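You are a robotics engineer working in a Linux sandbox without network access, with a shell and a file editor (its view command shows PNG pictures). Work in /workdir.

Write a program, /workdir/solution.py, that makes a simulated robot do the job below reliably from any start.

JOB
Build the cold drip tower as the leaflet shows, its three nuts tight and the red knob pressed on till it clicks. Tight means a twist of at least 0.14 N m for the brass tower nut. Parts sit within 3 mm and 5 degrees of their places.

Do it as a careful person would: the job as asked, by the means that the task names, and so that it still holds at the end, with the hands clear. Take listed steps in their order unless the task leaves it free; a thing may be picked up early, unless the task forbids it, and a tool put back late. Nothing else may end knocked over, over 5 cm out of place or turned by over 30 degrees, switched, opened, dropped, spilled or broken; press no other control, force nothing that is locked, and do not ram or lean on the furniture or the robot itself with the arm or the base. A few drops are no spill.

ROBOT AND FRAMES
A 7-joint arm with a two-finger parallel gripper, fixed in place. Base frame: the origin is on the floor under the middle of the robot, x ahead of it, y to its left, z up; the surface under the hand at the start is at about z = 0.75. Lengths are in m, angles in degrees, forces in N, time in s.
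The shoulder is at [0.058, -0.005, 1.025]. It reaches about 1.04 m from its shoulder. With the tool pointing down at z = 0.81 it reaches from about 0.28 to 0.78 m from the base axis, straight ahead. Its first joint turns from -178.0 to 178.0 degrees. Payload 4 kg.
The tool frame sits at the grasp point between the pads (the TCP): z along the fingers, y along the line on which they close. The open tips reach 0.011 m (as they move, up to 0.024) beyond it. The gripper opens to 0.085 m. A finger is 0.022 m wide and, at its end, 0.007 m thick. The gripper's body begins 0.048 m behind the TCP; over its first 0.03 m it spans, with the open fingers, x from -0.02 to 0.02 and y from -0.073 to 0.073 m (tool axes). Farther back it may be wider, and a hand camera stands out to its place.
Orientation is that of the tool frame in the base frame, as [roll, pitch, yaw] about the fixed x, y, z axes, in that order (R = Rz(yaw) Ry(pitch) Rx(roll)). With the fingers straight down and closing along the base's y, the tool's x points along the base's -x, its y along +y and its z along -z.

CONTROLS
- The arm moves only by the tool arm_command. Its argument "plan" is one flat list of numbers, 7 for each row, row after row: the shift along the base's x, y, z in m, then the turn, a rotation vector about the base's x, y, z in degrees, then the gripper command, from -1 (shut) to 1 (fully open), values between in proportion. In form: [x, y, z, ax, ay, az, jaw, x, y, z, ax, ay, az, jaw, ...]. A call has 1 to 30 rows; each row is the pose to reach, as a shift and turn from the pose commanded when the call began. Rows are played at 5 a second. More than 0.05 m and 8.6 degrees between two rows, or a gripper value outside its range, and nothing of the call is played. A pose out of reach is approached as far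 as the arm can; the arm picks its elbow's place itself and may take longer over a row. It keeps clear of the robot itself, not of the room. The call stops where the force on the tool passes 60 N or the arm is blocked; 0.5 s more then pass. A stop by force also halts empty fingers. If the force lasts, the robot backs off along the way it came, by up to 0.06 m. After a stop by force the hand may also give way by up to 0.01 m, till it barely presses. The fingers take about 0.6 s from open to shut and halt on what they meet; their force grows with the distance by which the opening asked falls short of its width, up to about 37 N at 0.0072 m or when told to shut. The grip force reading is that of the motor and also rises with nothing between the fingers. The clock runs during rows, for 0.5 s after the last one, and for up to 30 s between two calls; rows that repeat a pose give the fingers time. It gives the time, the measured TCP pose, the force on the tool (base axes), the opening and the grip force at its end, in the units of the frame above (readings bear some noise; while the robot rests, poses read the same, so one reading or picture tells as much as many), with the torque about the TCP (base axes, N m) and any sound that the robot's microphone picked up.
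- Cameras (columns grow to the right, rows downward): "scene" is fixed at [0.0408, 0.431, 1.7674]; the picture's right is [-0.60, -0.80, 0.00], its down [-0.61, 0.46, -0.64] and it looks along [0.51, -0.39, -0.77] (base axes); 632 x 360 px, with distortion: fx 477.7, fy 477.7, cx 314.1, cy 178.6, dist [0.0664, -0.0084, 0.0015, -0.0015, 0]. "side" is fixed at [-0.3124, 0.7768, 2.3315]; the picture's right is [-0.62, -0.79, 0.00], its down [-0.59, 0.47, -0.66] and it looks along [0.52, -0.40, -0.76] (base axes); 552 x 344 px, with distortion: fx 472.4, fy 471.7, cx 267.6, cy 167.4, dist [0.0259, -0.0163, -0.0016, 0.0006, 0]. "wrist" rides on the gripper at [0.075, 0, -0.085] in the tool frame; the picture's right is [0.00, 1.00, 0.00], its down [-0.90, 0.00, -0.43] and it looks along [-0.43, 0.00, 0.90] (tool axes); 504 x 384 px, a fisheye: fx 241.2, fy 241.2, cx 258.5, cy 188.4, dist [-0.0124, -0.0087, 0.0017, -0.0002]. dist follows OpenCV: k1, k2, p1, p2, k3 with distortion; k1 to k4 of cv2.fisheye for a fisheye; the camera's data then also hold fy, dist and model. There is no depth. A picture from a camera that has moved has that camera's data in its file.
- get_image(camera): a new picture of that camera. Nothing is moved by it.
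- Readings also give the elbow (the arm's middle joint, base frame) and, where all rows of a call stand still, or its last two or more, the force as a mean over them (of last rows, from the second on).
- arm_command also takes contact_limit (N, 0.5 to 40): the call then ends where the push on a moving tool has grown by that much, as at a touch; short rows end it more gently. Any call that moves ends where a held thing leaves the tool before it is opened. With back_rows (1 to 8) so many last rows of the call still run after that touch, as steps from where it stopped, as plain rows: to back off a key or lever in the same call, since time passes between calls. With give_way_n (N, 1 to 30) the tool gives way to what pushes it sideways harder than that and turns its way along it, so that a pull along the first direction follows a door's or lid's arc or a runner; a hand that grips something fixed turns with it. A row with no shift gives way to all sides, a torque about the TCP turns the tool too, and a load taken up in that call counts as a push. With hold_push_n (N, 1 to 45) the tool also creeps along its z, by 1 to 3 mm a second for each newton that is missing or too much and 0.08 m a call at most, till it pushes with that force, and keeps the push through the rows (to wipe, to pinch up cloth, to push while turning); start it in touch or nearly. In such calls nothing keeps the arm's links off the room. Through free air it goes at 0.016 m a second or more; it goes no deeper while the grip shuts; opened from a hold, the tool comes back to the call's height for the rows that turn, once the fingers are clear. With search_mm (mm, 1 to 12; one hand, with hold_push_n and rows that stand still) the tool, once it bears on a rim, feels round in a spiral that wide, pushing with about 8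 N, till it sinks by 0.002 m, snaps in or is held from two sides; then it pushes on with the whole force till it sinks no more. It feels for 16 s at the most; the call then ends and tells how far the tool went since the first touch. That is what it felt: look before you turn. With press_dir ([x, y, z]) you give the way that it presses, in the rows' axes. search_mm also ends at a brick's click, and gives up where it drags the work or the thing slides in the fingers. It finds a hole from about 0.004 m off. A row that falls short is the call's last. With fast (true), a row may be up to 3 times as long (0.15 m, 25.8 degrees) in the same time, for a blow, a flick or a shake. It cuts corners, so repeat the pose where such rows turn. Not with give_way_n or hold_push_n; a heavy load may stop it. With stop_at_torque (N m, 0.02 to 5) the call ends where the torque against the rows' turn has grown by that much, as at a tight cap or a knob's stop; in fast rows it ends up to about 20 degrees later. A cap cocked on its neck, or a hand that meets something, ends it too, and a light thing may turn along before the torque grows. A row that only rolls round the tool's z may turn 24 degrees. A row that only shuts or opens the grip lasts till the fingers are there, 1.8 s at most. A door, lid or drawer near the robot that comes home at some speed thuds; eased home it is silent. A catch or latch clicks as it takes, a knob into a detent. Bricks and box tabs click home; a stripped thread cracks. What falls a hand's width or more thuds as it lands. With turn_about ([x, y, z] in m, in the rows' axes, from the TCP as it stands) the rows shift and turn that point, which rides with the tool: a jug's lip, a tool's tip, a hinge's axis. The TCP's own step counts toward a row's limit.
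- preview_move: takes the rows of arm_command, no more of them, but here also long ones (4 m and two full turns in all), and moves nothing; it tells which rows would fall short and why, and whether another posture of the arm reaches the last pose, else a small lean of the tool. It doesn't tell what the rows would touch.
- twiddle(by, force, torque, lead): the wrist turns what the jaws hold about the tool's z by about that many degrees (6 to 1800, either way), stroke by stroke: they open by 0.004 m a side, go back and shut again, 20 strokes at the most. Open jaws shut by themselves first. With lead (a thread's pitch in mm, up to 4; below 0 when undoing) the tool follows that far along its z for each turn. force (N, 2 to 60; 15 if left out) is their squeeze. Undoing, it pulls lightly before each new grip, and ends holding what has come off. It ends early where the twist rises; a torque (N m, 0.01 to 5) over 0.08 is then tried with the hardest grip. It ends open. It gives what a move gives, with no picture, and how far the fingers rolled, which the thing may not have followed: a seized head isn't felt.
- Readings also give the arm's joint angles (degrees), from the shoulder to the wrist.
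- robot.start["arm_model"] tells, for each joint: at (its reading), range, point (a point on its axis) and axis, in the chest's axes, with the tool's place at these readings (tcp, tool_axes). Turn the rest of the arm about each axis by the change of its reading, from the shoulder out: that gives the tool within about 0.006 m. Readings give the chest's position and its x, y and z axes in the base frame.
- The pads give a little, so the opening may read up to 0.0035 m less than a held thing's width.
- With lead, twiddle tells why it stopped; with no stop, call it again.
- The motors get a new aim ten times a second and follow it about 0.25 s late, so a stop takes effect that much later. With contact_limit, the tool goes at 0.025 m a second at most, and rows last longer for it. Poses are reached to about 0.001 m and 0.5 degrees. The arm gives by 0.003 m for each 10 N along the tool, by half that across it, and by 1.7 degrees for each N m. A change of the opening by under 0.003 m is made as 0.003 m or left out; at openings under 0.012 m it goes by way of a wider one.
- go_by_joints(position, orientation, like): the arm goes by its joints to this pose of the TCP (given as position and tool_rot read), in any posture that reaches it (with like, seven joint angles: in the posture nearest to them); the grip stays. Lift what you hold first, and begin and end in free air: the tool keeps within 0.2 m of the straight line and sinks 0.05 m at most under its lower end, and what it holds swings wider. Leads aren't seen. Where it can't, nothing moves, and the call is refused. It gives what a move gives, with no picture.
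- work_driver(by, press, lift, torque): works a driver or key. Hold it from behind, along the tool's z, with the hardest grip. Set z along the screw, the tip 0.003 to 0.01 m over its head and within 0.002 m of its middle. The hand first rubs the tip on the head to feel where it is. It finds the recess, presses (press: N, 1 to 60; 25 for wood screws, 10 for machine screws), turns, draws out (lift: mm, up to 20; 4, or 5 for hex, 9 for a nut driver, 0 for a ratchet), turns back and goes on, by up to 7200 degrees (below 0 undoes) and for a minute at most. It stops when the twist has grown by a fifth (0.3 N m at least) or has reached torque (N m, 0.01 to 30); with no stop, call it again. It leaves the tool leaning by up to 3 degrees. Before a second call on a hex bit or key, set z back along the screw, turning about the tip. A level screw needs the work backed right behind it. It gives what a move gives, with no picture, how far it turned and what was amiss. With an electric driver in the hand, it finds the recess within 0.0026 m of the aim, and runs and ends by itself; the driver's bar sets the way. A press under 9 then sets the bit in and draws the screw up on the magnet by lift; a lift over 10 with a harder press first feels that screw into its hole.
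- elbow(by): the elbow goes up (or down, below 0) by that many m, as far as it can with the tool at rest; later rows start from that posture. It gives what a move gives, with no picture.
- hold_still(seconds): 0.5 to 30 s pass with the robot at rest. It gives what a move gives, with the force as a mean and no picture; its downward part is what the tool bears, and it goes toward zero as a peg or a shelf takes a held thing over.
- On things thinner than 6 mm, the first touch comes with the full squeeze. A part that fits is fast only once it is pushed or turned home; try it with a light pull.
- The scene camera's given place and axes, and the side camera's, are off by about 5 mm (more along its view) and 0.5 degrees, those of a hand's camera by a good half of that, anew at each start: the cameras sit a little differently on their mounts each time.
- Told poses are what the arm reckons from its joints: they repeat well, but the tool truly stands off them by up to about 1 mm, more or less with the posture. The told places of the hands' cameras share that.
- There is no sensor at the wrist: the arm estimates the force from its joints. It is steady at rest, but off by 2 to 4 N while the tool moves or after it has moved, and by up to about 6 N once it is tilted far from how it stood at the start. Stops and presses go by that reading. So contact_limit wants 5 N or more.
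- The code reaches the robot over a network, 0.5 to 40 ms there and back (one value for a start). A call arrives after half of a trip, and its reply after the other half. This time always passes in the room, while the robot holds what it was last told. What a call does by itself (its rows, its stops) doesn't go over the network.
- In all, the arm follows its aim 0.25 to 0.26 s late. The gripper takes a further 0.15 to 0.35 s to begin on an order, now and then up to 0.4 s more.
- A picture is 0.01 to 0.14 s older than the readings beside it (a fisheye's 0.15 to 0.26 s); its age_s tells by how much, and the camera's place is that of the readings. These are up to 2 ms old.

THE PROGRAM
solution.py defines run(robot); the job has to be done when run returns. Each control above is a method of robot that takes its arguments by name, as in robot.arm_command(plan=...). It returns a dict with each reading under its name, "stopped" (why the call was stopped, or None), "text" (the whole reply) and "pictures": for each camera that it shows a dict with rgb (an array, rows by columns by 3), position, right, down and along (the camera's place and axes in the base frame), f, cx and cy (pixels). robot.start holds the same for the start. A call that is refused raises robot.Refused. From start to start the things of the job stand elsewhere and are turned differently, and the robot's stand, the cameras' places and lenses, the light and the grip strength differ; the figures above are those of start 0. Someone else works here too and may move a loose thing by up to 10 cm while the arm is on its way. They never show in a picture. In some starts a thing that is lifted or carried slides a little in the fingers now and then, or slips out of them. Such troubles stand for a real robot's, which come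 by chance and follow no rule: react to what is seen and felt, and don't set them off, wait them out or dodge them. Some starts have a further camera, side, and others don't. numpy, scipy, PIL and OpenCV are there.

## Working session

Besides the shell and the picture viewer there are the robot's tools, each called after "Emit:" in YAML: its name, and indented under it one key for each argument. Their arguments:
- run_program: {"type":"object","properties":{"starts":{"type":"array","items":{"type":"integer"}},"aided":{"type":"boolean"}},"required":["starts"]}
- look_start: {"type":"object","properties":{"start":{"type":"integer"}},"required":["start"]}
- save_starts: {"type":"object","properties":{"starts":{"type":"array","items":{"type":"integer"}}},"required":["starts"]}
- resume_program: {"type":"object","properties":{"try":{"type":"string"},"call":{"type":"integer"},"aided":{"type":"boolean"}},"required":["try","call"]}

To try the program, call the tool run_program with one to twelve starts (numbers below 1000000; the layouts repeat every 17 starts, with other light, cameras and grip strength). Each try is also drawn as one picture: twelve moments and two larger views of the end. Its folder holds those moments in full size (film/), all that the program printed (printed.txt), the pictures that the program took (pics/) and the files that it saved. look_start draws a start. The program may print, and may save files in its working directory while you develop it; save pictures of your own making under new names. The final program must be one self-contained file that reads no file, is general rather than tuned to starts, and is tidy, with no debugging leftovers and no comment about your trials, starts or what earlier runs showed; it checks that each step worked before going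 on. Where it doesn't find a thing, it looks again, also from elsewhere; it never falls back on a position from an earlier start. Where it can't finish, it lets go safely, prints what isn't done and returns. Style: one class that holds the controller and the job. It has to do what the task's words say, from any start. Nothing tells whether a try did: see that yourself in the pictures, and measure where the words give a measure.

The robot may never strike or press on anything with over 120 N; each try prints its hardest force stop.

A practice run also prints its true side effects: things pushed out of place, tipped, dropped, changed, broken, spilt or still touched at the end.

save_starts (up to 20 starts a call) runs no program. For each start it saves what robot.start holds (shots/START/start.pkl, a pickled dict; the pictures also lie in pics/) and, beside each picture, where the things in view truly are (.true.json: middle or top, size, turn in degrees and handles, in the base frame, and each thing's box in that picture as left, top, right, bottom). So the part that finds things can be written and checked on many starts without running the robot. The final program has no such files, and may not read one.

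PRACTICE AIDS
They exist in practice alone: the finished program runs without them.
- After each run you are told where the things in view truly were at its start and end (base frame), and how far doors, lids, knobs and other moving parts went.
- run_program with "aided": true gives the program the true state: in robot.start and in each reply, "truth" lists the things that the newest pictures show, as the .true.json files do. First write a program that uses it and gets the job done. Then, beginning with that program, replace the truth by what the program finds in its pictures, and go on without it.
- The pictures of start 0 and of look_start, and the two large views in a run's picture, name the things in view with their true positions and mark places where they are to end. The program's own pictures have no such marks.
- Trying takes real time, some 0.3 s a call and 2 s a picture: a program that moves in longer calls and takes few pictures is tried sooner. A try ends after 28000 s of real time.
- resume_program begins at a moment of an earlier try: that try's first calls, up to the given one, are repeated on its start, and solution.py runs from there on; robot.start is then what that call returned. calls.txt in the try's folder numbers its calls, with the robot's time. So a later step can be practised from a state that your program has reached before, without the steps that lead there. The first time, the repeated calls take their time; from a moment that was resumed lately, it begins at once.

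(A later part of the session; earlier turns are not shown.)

```bash
cd /workdir && cat build.sh && wc -l src/* dev/devtail.py && cat src/00_head.py src/05_picture.py
```

```text
#!/bin/sh
# ./build.sh -> final program; ./build.sh dev -> with logging subclass
cd /workdir && cat src/*.py > solution.py && [ -n "$1" ] && cat dev/devtail.py >> solution.py
python3 -c "import ast;ast.parse(open('/workdir/solution.py').read())" && wc -l /workdir/solution.py
  105 src/00_head.py
  101 src/05_picture.py
  125 src/10_parts.py
  240 src/20_arm.py
  225 src/30_eye.py
   78 src/35_survey.py
  104 src/40_plan.py
  287 src/50_job.py
   87 dev/devtail.py
 1352 total
"""Builds the cold drip tower of the leaflet, guided by the wrist camera and by touch.

Lengths are in m and angles in degrees, except joint angles, which are in radians.
"""
import itertools
from types import SimpleNamespace as Record

import cv2
import numpy as np
from scipy.spatial.transform import Rotation

MM = 0.001
UP = np.array([0.0, 0.0, 1.0])
TABLE = 0.75
FULL_WIDTH = 0.085
HAND_LENGTH = 0.31


def unit(v):
    return v / (np.linalg.norm(v, axis=-1, keepdims=True) + 1e-12)


def level(angle):
    """Horizontal unit vectors at these compass angles."""
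    a = np.radians(angle)
    return np.stack([np.cos(a), np.sin(a), 0 * a], -1)


def bearing(v):
    return np.degrees(np.arctan2(v[..., 1], v[..., 0]))


def span(v):
    """Horizontal length."""
    return np.hypot(v[..., 0], v[..., 1])


def wrap(angle, period=360.0):
    return (angle + period / 2) % period - period / 2


def turn(vector):
    return Rotation.from_rotvec(vector, degrees=True).as_matrix()


def turn_between(R0, R1):
    return Rotation.from_matrix(R1 @ np.swapaxes(R0, -1, -2)).as_rotvec(degrees=True)


def aim(heading, lean):
    """Tool axes with the camera on the heading's side and the fingers leaning that way."""
    heading, lean = np.broadcast_arrays(np.asarray(heading, float), np.radians(lean)[...])
    z = level(heading) * np.sin(lean)[..., None] - UP * np.cos(lean)[..., None]
    y = level(heading - 90)
    return np.stack([np.cross(y, z), y, z], -1)


def at_height(p, z):
    return np.array([p[0], p[1], z])


def balls(corner, opposite, radius):
    """Spheres (x, y, z, radius) that fill a box."""
    axes = []
    for low, high in np.sort([corner, opposite], 0).T:
        room = max(high - low - 2 * radius, 0)
        axes.append((low + high - room) / 2 + np.linspace(0, room, int(np.ceil(room / radius / 1.3)) + 1))
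    return np.array([(*c, radius) for c in itertools.product(*axes)])


def link(start, end, half_depth, radius):
    """Spheres that fill a finger link running between two (y, z) points of the tool frame."""
    count = int(np.ceil(np.linalg.norm(np.subtract(end, start)) / radius / 1.3)) + 1
    across = balls((-half_depth, 0, 0), (half_depth, 0, 0), radius)[:, 0]
    return np.array([(x, y, z, radius) for y, z in np.linspace(start, end, count) for x in across])


def tip_reach(width):
    """How far the fingertips stand beyond the TCP at this opening."""
    return np.sqrt(0.05715 ** 2 - (width / 2 - 0.0049) ** 2) - 0.032


def hand_shape(width):
    """The hand at this opening as spheres in the tool frame."""
    half, tip = width / 2 / MM, tip_reach(width) / MM
    knee = (half + 26, tip - 48)
    root = (np.interp(half, [0, 9.5, 31], [57, 60, 64]), np.interp(half, [0, 9.5, 31, 42.5], [-66, -72, -85, -92]))
    finger = np.vstack([
        balls((-11, half, tip - 38), (11, half + 7, tip), 3.5),
        link((half + 9, tip - 23), (half + 9, tip - 38), 11, 4.5),
        link((half + 8, tip - 46), knee, 13.5, 6.5),
        link(knee, root, 13.5, 6.5),
        link(root, (34, -92), 13.5, 7),
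        link((half + 8, tip - 52), (13, -84), 19.5, 6)])
    body = np.vstack([
        balls((-20, -22, -49), (20, 22, -80), 8),
        balls((-30, -42, -80), (30, 42, -106), 13),
        balls((-55, -16, -86), (-30, 16, -122), 7),
        balls((33, -45, -150), (72, 45, -172), 11),
        [(82, y, -101, 16) for y in (-4, 4)],
        [(x, y, z, 8) for x, z in np.linspace((37, -123), (72, -108), 5) for y in (-6, 6)],
        [(0, 0, z, 38.5) for z in range(-122, -240, -16)],
        [(0, 0, z, 48) for z in range(-250, -340, -22)]])
    return np.vstack([finger, finger * [1, -1, 1, 1], body]) * MM

def remounted(view, mount):
    """The same view from a camera that is shifted and turned by this much, in its own axes."""
    return Record(**{**vars(view), "eye": view.eye + view.R @ mount[:3], "R": view.R @ turn(mount[3:])})


def project(view, points):
    x, y, z = np.moveaxis((points - view.eye) @ view.R, -1, 0)
    off_axis = np.hypot(x, y) + 1e-12
    angle = np.minimum(np.arctan2(off_axis, z), 1.5)
    scale = angle * np.polyval([*view.dist[::-1], 1], angle ** 2) / off_axis
    return np.stack([x * scale, y * scale], -1) * view.f + view.centre


def lookup(image, pixels, method=cv2.INTER_LINEAR):
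    """Values of an image at a two-dimensional array of pixel places; zero outside it."""
    return cv2.remap(image, pixels.astype(np.float32), None, method)


def edge_field(image, clear):
    """Cosine and sine of twice the edge normal's angle, fading to zero where there is no edge."""
    dx, dy = cv2.Scharr(image, -1, 1, 0) / 32, cv2.Scharr(image, -1, 0, 1) / 32
    xx, yy, xy = (dx * dx).sum(2), (dy * dy).sum(2), (dx * dy).sum(2)
    grain = np.median((xx + yy)[clear]) if clear.any() else 0
    return np.dstack([xx - yy, 2 * xy]) * (clear / (xx + yy + 4 * grain + 3))[..., None].astype(np.float32)


def nearest_edges(view, pixels, normals, reach):
    """How far along its normal each pixel is from a marked edge, and whether there is one in reach."""
    steps = np.arange(-reach - 1.25, reach + 1.3, 0.25)
    profile = lookup(view.image, pixels[:, None] + steps[:, None] * normals[:, None], cv2.INTER_CUBIC)
    slope = np.linalg.norm(profile[:, 6:] - profile[:, :-6], axis=2)
    before, here, after, steps = slope[:, :-2], slope[:, 1:-1], slope[:, 2:], steps[4:-4]
    merit = np.where((here >= before) & (here > after), np.sqrt(here) * np.exp(-(steps / reach) ** 2), 0)
    best = np.arange(len(pixels)), merit.argmax(1)
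    fraction = (before - after)[best] / np.minimum(before - 2 * here + after, -1e-6)[best] / 2
    return steps[best[1]] + 0.25 * fraction, np.where(merit[best] > 0, np.clip(here[best] / 12 - 0.4, 0, 1), 0)


def trace(view, outline, p, R):
    """For a stack of poses: an outline's points, their pixels and normals, and which face the camera."""
    points, along, facing = (outline[:, i:i + 3] @ np.swapaxes(R, 1, 2) for i in (0, 3, 6))
    points, girth = points + p[:, None], outline[:, 9:]
    side = np.cross(along, view.eye - points)
    ratio = np.minimum(np.abs(girth) / np.linalg.norm(side, axis=2, keepdims=True), 1)
    points = points + np.abs(girth) * ratio * np.cross(unit(side), along) + girth * np.sqrt(1 - ratio ** 2) * unit(side)
    pixels = project(view, points)
    normals = unit(project(view, points + 0.1 * MM * along) - pixels)[..., ::-1] * [1, -1]
    return points, pixels, normals, ((facing * unit(view.eye - points)).sum(2) > -0.02) & (ratio[..., 0] < 0.6)


def circle(radius, z, centre=(0, 0), angles=None, solid=False):
    """Outline rows (point, tangent, facing, girth) of a level circle; sizes in mm.

    A circle low on a solid part shows only on the side that faces the camera."""
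    if angles is None:
        angles = np.linspace(0, 360, int(np.clip(2.4 * radius, 14, 60)), endpoint=False)
    out = level(np.asarray(angles, float))
    return np.hstack([(radius * out + (*centre, z)) * MM, np.cross(UP, out), out * solid, 0 * out[:, :1]])


def wall(radius, low, high, centre=(0, 0), spacing=6):
    """Outline rows of the two flanks of an upright cylinder; sizes in mm."""
    heights = np.linspace(low, high, int((high - low) / spacing) + 2)
    return np.array([(*centre, z, *UP / MM, 0, 0, 0, girth) for z in heights for girth in (-radius, radius)]) * MM


def turned(outline, R):
    return np.hstack([outline[:, i:i + 3] @ R.T for i in (0, 3, 6)] + [outline[:, 9:]])


def joint_outline(group):
    """The outline of several things together, about the first one's foot."""
    return np.vstack([turned(thing.kind.outline, thing.R) + [*thing.p - group[0].p, *[0] * 7] for thing in group])


def displace(group, motion):
    """Shifts several things together and turns them about the first one's foot."""
    pivot, R = group[0].p, turn(motion[3:])
    for thing in group:
        thing.p, thing.R = pivot + R @ (thing.p - pivot) + motion[:3], R @ thing.R


def columns_of(thing):
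    """A standing thing as upright cylinders (x, y, radius, top)."""
    solids = thing.kind.solids
    spots = thing.p + (solids[:, :3] * [1, 1, 0]) @ thing.R.T
    return np.c_[spots[:, :2], solids[:, 2], spots[:, 2] + solids[:, 3]]


def spheres_of(kind):
    """A part as spheres about its foot."""
    found = []
    for x, y, radius, top in kind.solids:
        size = min(radius, 0.006)
        for z in np.linspace(size, max(top - size, size), int(top / size / 1.6) + 1):
            for ring in np.arange(radius - size, -MM, -1.6 * size):
                angles = np.linspace(0, 360, int(5 * ring / size) + 2)[1:]
                found += [(*centre, size) for centre in (x, y, z) + ring * level(angles)]
    return np.array(found)
```

```bash
cd /workdir && cat src/10_parts.py src/20_arm.py
```

```text
ROD_CIRCLE = 0.062
ROD_TOP = 1.004
THIRDS = np.array([0.0, 120.0, 240.0])
ROD_SPOTS = ROD_CIRCLE / MM * level(THIRDS)[:, :2]


def kind(name, count, solids, outline, rings=(), face=None, tint=None, grip=(0, 0, 0), **more):
    """A kind of part; sizes in mm, from the middle of its foot.

    solids: upright cylinders (x, y, radius, top) that contain it. outline: the edges that it shows.
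    rings: the circles (radius, height) by which it is first found. face: points that show its tint.
    grip: the width between the pads, their height, and how far the fingertips reach past that."""
    solids = np.array(solids, float) * MM
    width, grip_height, grip_depth = np.array(grip) * MM
    return Record(**{
        "name": name, "count": count, "solids": solids, "outline": np.vstack(outline), "rings": np.array(rings) * MM,
        "face": face, "tint": tint, "width": width, "grip_height": grip_height, "grip_depth": grip_depth,
        "height": solids[:, 3].max(), "radius": (span(solids) + solids[:, 2]).max(), "stands_at": TABLE,
        "glass": False, "three_armed": False, **more})


def shelf_outline():
    arm = np.vstack([
        circle(44, 12, angles=np.arange(26, 95, 5.2)), circle(3.7, 12, (62, 0)),
        circle(13, 12, (62, 0), np.arange(-75, 76, 15)),
        [np.r_[np.array([x, side * (19.2 - x / 10), 12]) * MM, unit(np.array([10, -side, 0])), 0, 0, 0, 0]
         for x in (47, 52, 57) for side in (-1, 1)]])
    return [circle(24.3, 12)] + [turned(arm, turn(UP * angle)) for angle in THIRDS]


BASE = kind("base", 1, [(0, 0, 80, 16), (0, 0, 38, 22)] + [(*spot, 3, 254) for spot in ROD_SPOTS],
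            [circle(79.4, 15), circle(33.1, 20.7), circle(38.1, 20.7)]
            + [row for spot in ROD_SPOTS for row in (wall(2.75, 30, 251, spot, 9), circle(2.35, 254, spot))],
            [(79.4, 15), (33.1, 20), (38.1, 20)], three_armed=True)
SHELF = kind("shelf", 2, [(0, 0, 44, 12)] + [(*spot * k, 13.5, 12) for spot in ROD_SPOTS for k in (0.75, 1)],
             shelf_outline(), [(24.3, 12), (44, 12)], grip=(20, 10, 7), three_armed=True)
PILLAR = kind("pillar", 6, [(0, 0, 9, 100)],
              [circle(8.8, 100), circle(3.4, 100), wall(8.7, 10, 95, spacing=9), circle(8.7, 0, solid=True)],
              [(8.8, 100), (3.4, 100)], grip=(17.5, 88, 14), stands_at=TABLE + 0.01)
CARAFE = kind("carafe", 1, [(0, 0, 31.7, 70)], [circle(27.1, 70), circle(24.2, 70), circle(31.9, 51), circle(31.9, 38)],
              [(26, 70), (31.9, 51), (31.9, 38)], circle(31.5, 44), (-0.33, 0.13, 0.03), (63, 50, 14), glass=True)
FUNNEL = kind("funnel", 1, [(0, 0, 28, 17)], [circle(28.1, 17)],
              [(28.1, 17)], circle(20, 15), (-0.16, 0.7, 0.47), (56, 16.5, 6))
DISH = kind("dish", 1, [(0, 0, 30.5, 14.5)], [circle(30.5, 14.5)],
            [(30.5, 14.5)], circle(14, 6), (0.5, 0.14, 0.04), (60, 11, 7))
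LID = kind("lid", 1, [(0, 0, 31, 16)], [circle(31.1, 16), circle(3.9, 16)],
           [(31.1, 16), (3.9, 16)], circle(18, 16), (-0.1, 0.31, 0.24), (63, 14.5, 4.5))
AMBER = kind("amber glass", 1, [(0, 0, 28, 62)], [circle(28, 62), circle(25.2, 62), circle(28, 14), wall(28, 20, 56)],
             [(28, 62), (28, 14)], circle(15, 30), (-0.28, 0.29, 0.4), (55, 50, 12), glass=True)
BLUE = kind("blue glass", 1, [(0, 0, 31.9, 78)],
            [circle(31.9, 78), circle(29, 78), circle(31.6, 14), wall(31.6, 20, 72), circle(7.9, 19.6)],
            [(31.6, 78), (31.6, 14)], circle(18, 40), (-0.13, -0.17, -0.3), (63.5, 64, 12), glass=True)
FILTER = kind("filter", 1, [(0, 0, 19.5, 4), (0, 0, 5.6, 54)],
              [circle(19.4, 4), circle(5.4, 54, angles=np.arange(0, 360, 12)), wall(1.8, 14, 42, spacing=4)],
              [(19.4, 4), (5.4, 54)], circle(12, 4), (0.08, 0.08, -0.05), (11.5, 50, 7))
NUT = kind("nut", 3, [(0, 0, 10.5, 14.8)], [circle(10.5, 14.8), circle(3.2, 14.8), wall(10.5, 6, 12)],
           [(10.5, 12)], circle(6.8, 14.8), (-0.08, 0.25, 0.58), (21, 11.5, 8))
KNOB = kind("knob", 1, [(0, 0, 9.6, 14)], [circle(9.3, 14), circle(9.6, 0.5, solid=True), wall(9.6, 3, 10)],
            [(9.4, 12)], circle(4.5, 14), (-0.12, 0.62, 0.39), (19.3, 11.5, 8))
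NEEDLE = kind("needle", 1, [(0, 0, 3.5, 100), (0, 0, 6.5, 32)],
              [circle(3.3, 100), wall(3.4, 42, 97, spacing=5), circle(6.3, 30)],
              [], wall(0, 45, 95), (-0.55, 0.06, 0.38), (7, 92, 8), stands_at=TABLE + 0.012)
RACK = kind("rack", 1, [(x, y, 27, 10) for x in range(-50, 101, 25) for y in (-25, 25)]
            + [(x, y, 5, 35) for x in (-50, 0, 50) for y in (-26, 26)] + [(98, 0, 12, 28)], [circle(11, 26, (98, 0))])
ROD = kind("rod", 3, [(0, 0, 3, 254)], [wall(2.75, 30, 251)], grip=(6, 55, 12))
ON_THE_TABLE = [SHELF, CARAFE, FUNNEL, DISH, LID, AMBER, BLUE, FILTER, NUT, KNOB]
NEEDLE_SPOT = 0.098


def step(part, on, seat, entry, leans, rod=None, offsets=(0,)):
    """A step of the leaflet: the part, what centres it, the height of its foot when home and when it first
    meets the tower, the hand's leans that suit it, and which rod it goes on, counted from the farthest."""
    return Record(kind=part, on=on, seat=TABLE + seat * MM, entry=TABLE + entry * MM, leans=leans, rod=rod,
                  offsets=np.array(offsets) * MM)


STEPS = [
    step(CARAFE, BASE, 16, 23, (-5, 0, -10, 5), offsets=(0, 4, -4)),
    step(FUNNEL, CARAFE, 79, 86, (-5, 0, -10, 5), offsets=(0, 4, -4)),
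    *[step(PILLAR, BASE, 16, 254, (58, 64, 52, 70), rod) for rod in range(3)],
    step(SHELF, BASE, 116, 254, (0, 5, -5, 10, -10)),
    step(AMBER, SHELF, 114, 128, (0, 5, -5, 10), offsets=(0, 4, -4)),
    step(FILTER, AMBER, 118, 176, (0, 4, -4)),
    step(DISH, AMBER, 173, 176, (0, 8, 15)),
    *[step(PILLAR, BASE, 128, 254, (25, 35, 45), rod) for rod in range(3)],
    step(SHELF, BASE, 228, 254, (15, 10, 20, 25)),
    *[step(NUT, BASE, 245.5, 254, (0,), rod) for rod in range(3)],
    step(BLUE, SHELF, 220, 240, (10, 0, 20, 30)),
    step(NEEDLE, BLUE, 224, 240, (0, 8, 15, 25)),
    step(LID, BLUE, 292.3, 298, (10, 0, 20)),
    step(KNOB, NEEDLE, 314.4, 324, (0, 8, 15))]

ON_TABLE = np.diag([3 * MM, 3 * MM, 0, 0, 0, 3])[[0, 1, 5]]
MOUNT_DOUBT = np.diag([3 * MM, 3 * MM, 7 * MM, 0.4, 0.4, 0.4])
OPPONENTS = np.array([[1 / 3, 1, 0.5], [1 / 3, -1, 0.5], [1 / 3, 0, -1]])
ARM_ROOM = 0.56
FARTHEST_ROD, BASE_DISTANCE = 0.645, 0.56
LEAST_MERIT = 0.25
NUT_HOME, NUT_TORQUE, NUT_PITCH = TABLE + 0.24, 0.2, 1.0
KNOB_HOME = TABLE + 0.3096
LEAST_AGILITY = 0.035
LEAST_GAP = 2 * MM
PICK_SPARE, PLACE_SPARE = 16 * MM, 8 * MM
CELL = 2 * MM
MAP = np.stack(np.meshgrid(np.arange(-0.4, 1.1, CELL), np.arange(-1.05, 1.05, CELL), [0.0]), -1)[:, :, 0]


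def cell_of(points):
    return (points[..., :2] - MAP[0, 0, :2]) / CELL


def grips_for(part, leans, offsets=(0,)):
    """Ways to hold a part, as TCP poses in its own frame; the best first. A shelf is held by its ring."""
    spots = [(np.zeros(3), 0)]
    if part is SHELF:
        spots = [(0.034 * level(angle), angle + side) for angle in (60, 54, 66, 48, 72, 42, 78) for side in (90, -90)]
    grips = []
    for (rank, lean), offset, (spot, heading) in itertools.product(enumerate(leans), offsets, spots):
        R = aim(heading, lean)
        height = max(part.grip_height, 3 * MM - part.grip_depth * R[2, 2] + 0.011 * abs(R[2, 0]))
        p = spot + UP * height - R @ [offset, 0, tip_reach(part.width) - part.grip_depth]
        grips.append(Record(p=p, R=R, cost=0.5 * MM * rank + 0.2 * abs(offset)))
    return grips



class TowerBuilder:
    """The controller of arm and camera, and the job."""

    def __init__(self, robot):
        self.robot = robot
        self.now = robot.start
        self.jaw = 1.0
        self.things = []
        self.base = self.rack = self.rods = self.held = self.grip = self.traced = None
        self.surveys, self.sounds = 0, ""
        self.bare = self.top = None
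        self.room = np.float32(ARM_ROOM - span(MAP))
        self.mount = np.zeros(6)
        model, chest = self.now["arm_model"], np.array(self.now["chest axes"]).T
        self.zero = np.radians(model["at"])
        self.limits = np.radians(model["range"])
        self.pivots = np.array(model["point"]) @ chest.T + self.now["chest position"]
        self.axes = unit(np.array(model["axis"]) @ chest.T)
        self.tool_at_zero = chest @ model["tcp"] + self.now["chest position"], chest @ np.array(model["tool_axes"]).T
        self.shoulder = at_height(self.pivots[0], self.pivots[1][2])

    # ------------------------------------------------------------------ readings and plain moves

    @property
    def p(self):
        return np.array(self.now["position"])

    @property
    def R(self):
        return Rotation.from_euler("xyz", self.now["tool_rot"], degrees=True).as_matrix()

    @property
    def q(self):
        return np.radians(self.now["joint angles"])

    @property
    def width(self):
        return float(np.clip(self.now["opening"], 0, FULL_WIDTH))

    @property
    def force(self):
        return np.array(self.now["ft_force"])

    def take(self, reply):
        """Notes the readings of a reply; what is held moves with the tool."""
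        self.now = reply
        self.sounds += str(reply.get("heard", ""))
        if self.held:
            self.held.R = self.R @ self.grip.R.T
            self.held.p = self.p - self.held.R @ self.grip.p

    def play(self, rows, **options):
        """Runs rows of shift and turn with the present grip; tells whether they all ran."""
        plan = [float(v) for row in rows for v in (*row, self.jaw)]
        self.take(self.robot.arm_command(plan=plan, **options))
        why = self.now["stopped"] or ""
        if "passed its limit" in why or "left the tool" in why:
            raise RuntimeError(why)
        return not why and "out of reach" not in self.now["text"]

    def shift(self, by, twist=(0, 0, 0), step=0.03, **options):
        """Moves the tool in a straight line; tells whether it got there."""
        whole = np.concatenate([by, twist])
        count = int(max(1, np.ceil(np.linalg.norm(by) / step), np.ceil(np.linalg.norm(twist) / 6)))
        for done in range(0, count, 30):
            if not self.play([whole * (i + 1) / count for i in range(min(30, count - done))], **options):
                return False
        return True

    def move(self, p, R=None, **options):
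        return self.shift(p - self.p, np.zeros(3) if R is None else turn_between(self.R, R), **options)

    def set_jaws(self, width):
        self.jaw = float(np.clip(2 * width / FULL_WIDTH - 1, -1, 1))
        self.play([np.zeros(6)] * 2)

    def rest(self):
        self.take(self.robot.hold_still(seconds=0.5))

    # ------------------------------------------------------------------ kinematics and clearance

    def forward(self, q):
        """TCP, tool axes, joint points and joint axes for a stack of postures."""
        R, t = np.tile(np.eye(3), (len(q), 1, 1)), np.zeros((len(q), 3))
        points, axes = [], []
        for pivot, axis, angle in zip(self.pivots, self.axes, (q - self.zero).T):
            points.append(R @ pivot + t)
            axes.append(R @ axis)
            cross = np.cross(np.eye(3), axis)
            R = R @ (np.eye(3) + np.sin(angle)[:, None, None] * cross + (1 - np.cos(angle))[:, None, None] * (cross @ cross))
            t = points[-1] - R @ pivot
        return R @ self.tool_at_zero[0] + t, R @ self.tool_at_zero[1], np.stack(points, 1), np.stack(axes, 1)

    def elbow_up(self, p, R):
        """Rough postures for a stack of poses, with the arm in one upright plane."""
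        upper, fore = np.linalg.norm(self.pivots[[3, 5]] - self.pivots[[1, 3]], axis=1)
        wrist = p - HAND_LENGTH * R[:, :, 2] - self.shoulder
        far = np.clip(np.linalg.norm(wrist, axis=1), 0.2, upper + fore - 0.002)
        q = np.zeros((len(p), 7))
        q[:, 0] = np.arctan2(wrist[:, 1], wrist[:, 0])
        q[:, 1] = np.arctan2(span(wrist), wrist[:, 2]) - np.arccos((upper ** 2 + far ** 2 - fore ** 2) / (2 * upper * far))
        q[:, 3] = np.arccos((far ** 2 - upper ** 2 - fore ** 2) / (2 * upper * fore))
        rest = Rotation.from_euler("ZY", np.c_[q[:, 0], q[:, 1] + q[:, 3]]).inv().as_matrix() @ (R * [-1, -1, 1])
        q[:, 4] = -np.arctan(rest[:, 1, 2] / (rest[:, 0, 2] + 1e-9))
        q[:, 5] = np.arctan2(rest[:, 0, 2] * np.cos(q[:, 4]) - rest[:, 1, 2] * np.sin(q[:, 4]), rest[:, 2, 2])
        rest = Rotation.from_euler("ZY", np.c_[-q[:, 4], q[:, 5]]).inv().as_matrix() @ rest
        q[:, 6] = -np.arctan2(rest[:, 1, 0], rest[:, 0, 0])
        flipped = wrap(q * [1, 1, 1, 1, 1, -1, 1] + [0, 0, 0, 0, np.pi, 0, np.pi], 2 * np.pi)
        nearer = np.linalg.norm(flipped - self.q, axis=1) < np.linalg.norm(q - self.q, axis=1)
        fits = np.all(np.abs(flipped[:, [4, 6]]) < np.radians([135, 155]), 1)
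        return np.where((fits & (nearer | (np.abs(q[:, 6]) > np.radians(165))))[:, None], flipped, q)

    @staticmethod
    def jacobian(tcp, points, axes):
        return np.concatenate([np.cross(axes, tcp[:, None] - points), 0.3 * axes], 2)

    def agility(self, q):
        """How far a stack of postures is from those in which the tool cannot go every way."""
        tcp, _, points, axes = self.forward(q)
        return np.linalg.svd(self.jacobian(tcp, points, axes), compute_uv=False)[:, -1]

    def inverse(self, p, R, q=None):
        """Postures for a stack of poses, followed up from q if given, and which of them are usable."""
        q = self.elbow_up(p, R) if q is None else q
        for _ in range(8):
            tcp, axes_now, points, axes = self.forward(q)
            error = np.hstack([p - tcp, 0.3 * np.radians(turn_between(axes_now, R))])
            J = self.jacobian(tcp, points, axes)
            step = (J @ np.linalg.solve(np.swapaxes(J, 1, 2) @ J + 1e-4 * np.eye(6), error[..., None]))[..., 0]
            q = q + step * np.minimum(1, 0.3 / (np.abs(step).max(1, keepdims=True) + 1e-9))
        spare = np.degrees(np.minimum(q - self.limits[:, 0], self.limits[:, 1] - q))
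        usable = (np.linalg.norm(error, axis=1) < 0.5 * MM) & np.all(spare > [5, 5, 5, 4, 6, 3, 6], 1)
        return q, usable & (q[:, 3] > np.radians(14)) & (span(points[:, 5] - self.shoulder) > 0.2)

    def columns(self, skip=()):
        """Everything that stands about, as upright cylinders (x, y, radius, top)."""
        standing = [thing for thing in self.things if not any(thing is other for other in (*skip, self.held))]
        return np.vstack([np.zeros((0, 4))] + [columns_of(thing) for thing in standing])

    def clearance(self, q, spheres, columns, landing=False):
        """Least distance from spheres in the tool frame, and from the forearm, to the surroundings.

        For the end of a way straight down (landing), what stays wholly under the hand does not count."""
        tcp, R, joints, _ = self.forward(q)
        forearm = joints[:, [3]] + np.linspace(0, 1, 8)[:, None] * (joints[:, [5]] - joints[:, [3]])
        centres = np.float32(np.concatenate([tcp[:, None] + spheres[:, :3] @ np.swapaxes(R, 1, 2), forearm], 1))
        radii = np.float32(np.concatenate([spheres[:, 3], np.full(8, 0.055)]))
        lowest = (centres[..., 2] - radii).min(1)
        gap = np.where(landing & (lowest > TABLE + LEAST_GAP), 1, lowest - TABLE)
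        gap = np.minimum(gap, (lookup(self.room, cell_of(centres)) - radii).min(1))
        for x, y, radius, top in np.float32(columns):
            near = (lowest < top + (0.5 * MM if landing else 0.05)) & (span(tcp - (x, y, 0)) < 0.45)
            out = np.hypot(centres[near, :, 0] - x, centres[near, :, 1] - y) - radius
            over = centres[near, :, 2] - top
            apart = np.where((out > 0) & (over > 0), np.hypot(out, over), np.maximum(out, over))
            gap[near] = np.minimum(gap[near], (apart - radii).min(1))
        return gap

    def load_shape(self):
        """The hand as it is, with what it holds."""
        spheres = hand_shape(self.width)
        if self.held:
            load = spheres_of(self.held.kind)
            load[:, :3] = (load[:, :3] - self.grip.p) @ self.grip.R
            spheres = np.vstack([spheres, load])
        return spheres

    def climb(self, q, height, sidestep=np.zeros(3)):
        """Postures that lead from q straight up to this height, drawn in only as far as the reach asks."""
        p, R = (v[0] for v in self.forward(q[None])[:2])
        route = [q]
        for z in np.linspace(p[2], height, int(np.ceil((height - p[2]) / 0.04)) + 1)[1:] if height > p[2] else ():
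            wrist = at_height(p, z) + sidestep * min((z - p[2]) / 0.1, 1) - HAND_LENGTH * R[:, 2] - self.shoulder
            distance = np.clip(span(wrist), 0.23, np.sqrt(max(0.725 ** 2 - wrist[2] ** 2, 0.08)))
            goal = self.shoulder + at_height(wrist * distance / span(wrist), wrist[2]) + HAND_LENGTH * R[:, 2]
            posture = self.inverse(goal[None], R[None], route[-1][None])[0][0]
            route.append(np.clip(posture, self.limits[:, 0] + 0.03, self.limits[:, 1] - 0.03))
        return route

    @staticmethod
    def filled_in(route, pitch):
        legs = [np.linspace(a, b, int(np.abs(b - a).max() / pitch) + 2)[1:] for a, b in zip(route, route[1:])]
        return np.vstack([route[0], *legs])

    def route_margin(self, route, spheres, columns):
        """By how much a route of postures keeps more distance than is wanted, at its worst place."""
        path = self.filled_in(route, 0.04)
        gap, tcp = self.clearance(path, spheres, columns), self.forward(path)[0]
        from_ends = [min(0.6 * gap[end], gap[end] - MM) + 0.04 * np.abs(path - path[end]).max(1) for end in (0, -1)]
        wanted = np.minimum(0.025, np.minimum(*from_ends))
        agility = self.agility(path)
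        stiff = agility.min() - min(LEAST_AGILITY, *agility[[0, -1]]) * 0.7
        return min((gap - wanted).min(), span(tcp - self.shoulder).min() - 0.2, 0.3 * stiff)

    def travel(self, goal):
        """Goes to a posture, over or round whatever stands in the way."""
        spheres, columns, chance = self.load_shape(), self.columns(), np.random.default_rng(0)
        heights = [(0, 0), (0.95, 0), (0, 0.95), (0.95, 0.95), (1.12, 0), (0, 1.12), (1.12, 0.95), (0.95, 1.12),
                   (1.12, 1.12), (1.2, 1.2), (1.27, 1.27)]
        best = -1, None
        for attempt in range(len(heights) * 6):
            sidesteps = chance.normal(0, 0.07, (2, 3)) * [1, 1, 0] * (attempt >= len(heights))
            first, second = heights[attempt % len(heights)]
            route = self.climb(self.q, first, sidesteps[0]) + self.climb(goal, second, sidesteps[1])[::-1]
            best = max(best, (self.route_margin(route, spheres, columns), route), key=lambda entry: entry[0])
            if best[0] >= 0:
                break
        if best[0] < -0.012:
            raise RuntimeError("there is no free way for the arm")
        self.follow(best[1], spheres, columns)

    def follow(self, route, spheres, columns):
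        """Takes the tool along a route; where the arm has room, its elbow is brought back to the route too."""
        path = self.filled_in(route, 0.01)
        tcp, R = self.forward(path)[:2]
        pace = np.maximum(np.linalg.norm(np.diff(tcp, axis=0), axis=1) / 0.035,
                          np.linalg.norm(turn_between(R[:-1], R[1:]), axis=1) / 6)
        rows = np.append(np.flatnonzero(np.diff(np.cumsum(pace) // 1)), len(path) - 1)
        for part in np.array_split(rows, len(rows) // 18 + 1):
            self.play(np.hstack([tcp[part] - self.p, turn_between(self.R, R[part])]))
            if self.now["stopped"]:
                raise RuntimeError("the arm was stopped on its way: %s" % self.now["stopped"])
            wanted = path[part[-1]]
            elbows = self.forward(np.array([self.q, wanted]))[2][:, 3]
            astray = np.linalg.norm(self.p - tcp[part[-1]]) > 0.01 or np.linalg.norm(turn_between(self.R, R[part[-1]])) > 4
            if astray or np.linalg.norm(elbows[0] - elbows[1]) > 0.09:
                has_room = self.clearance(np.linspace(self.q, wanted, 12), spheres, columns).min() > 0.02
                if not (has_room and self.go_by_joints(wanted)) and astray:
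                    raise RuntimeError("the arm could not follow its way")

    def go_by_joints(self, q):
        tcp, R = (v[0] for v in self.forward(q[None])[:2])
        try:
            self.take(self.robot.go_by_joints(
                position=tcp.tolist(), orientation=Rotation.from_matrix(R).as_euler("xyz", degrees=True).tolist(),
                like=np.degrees(q).tolist()))
        except self.robot.Refused:
            return False
        return True
```

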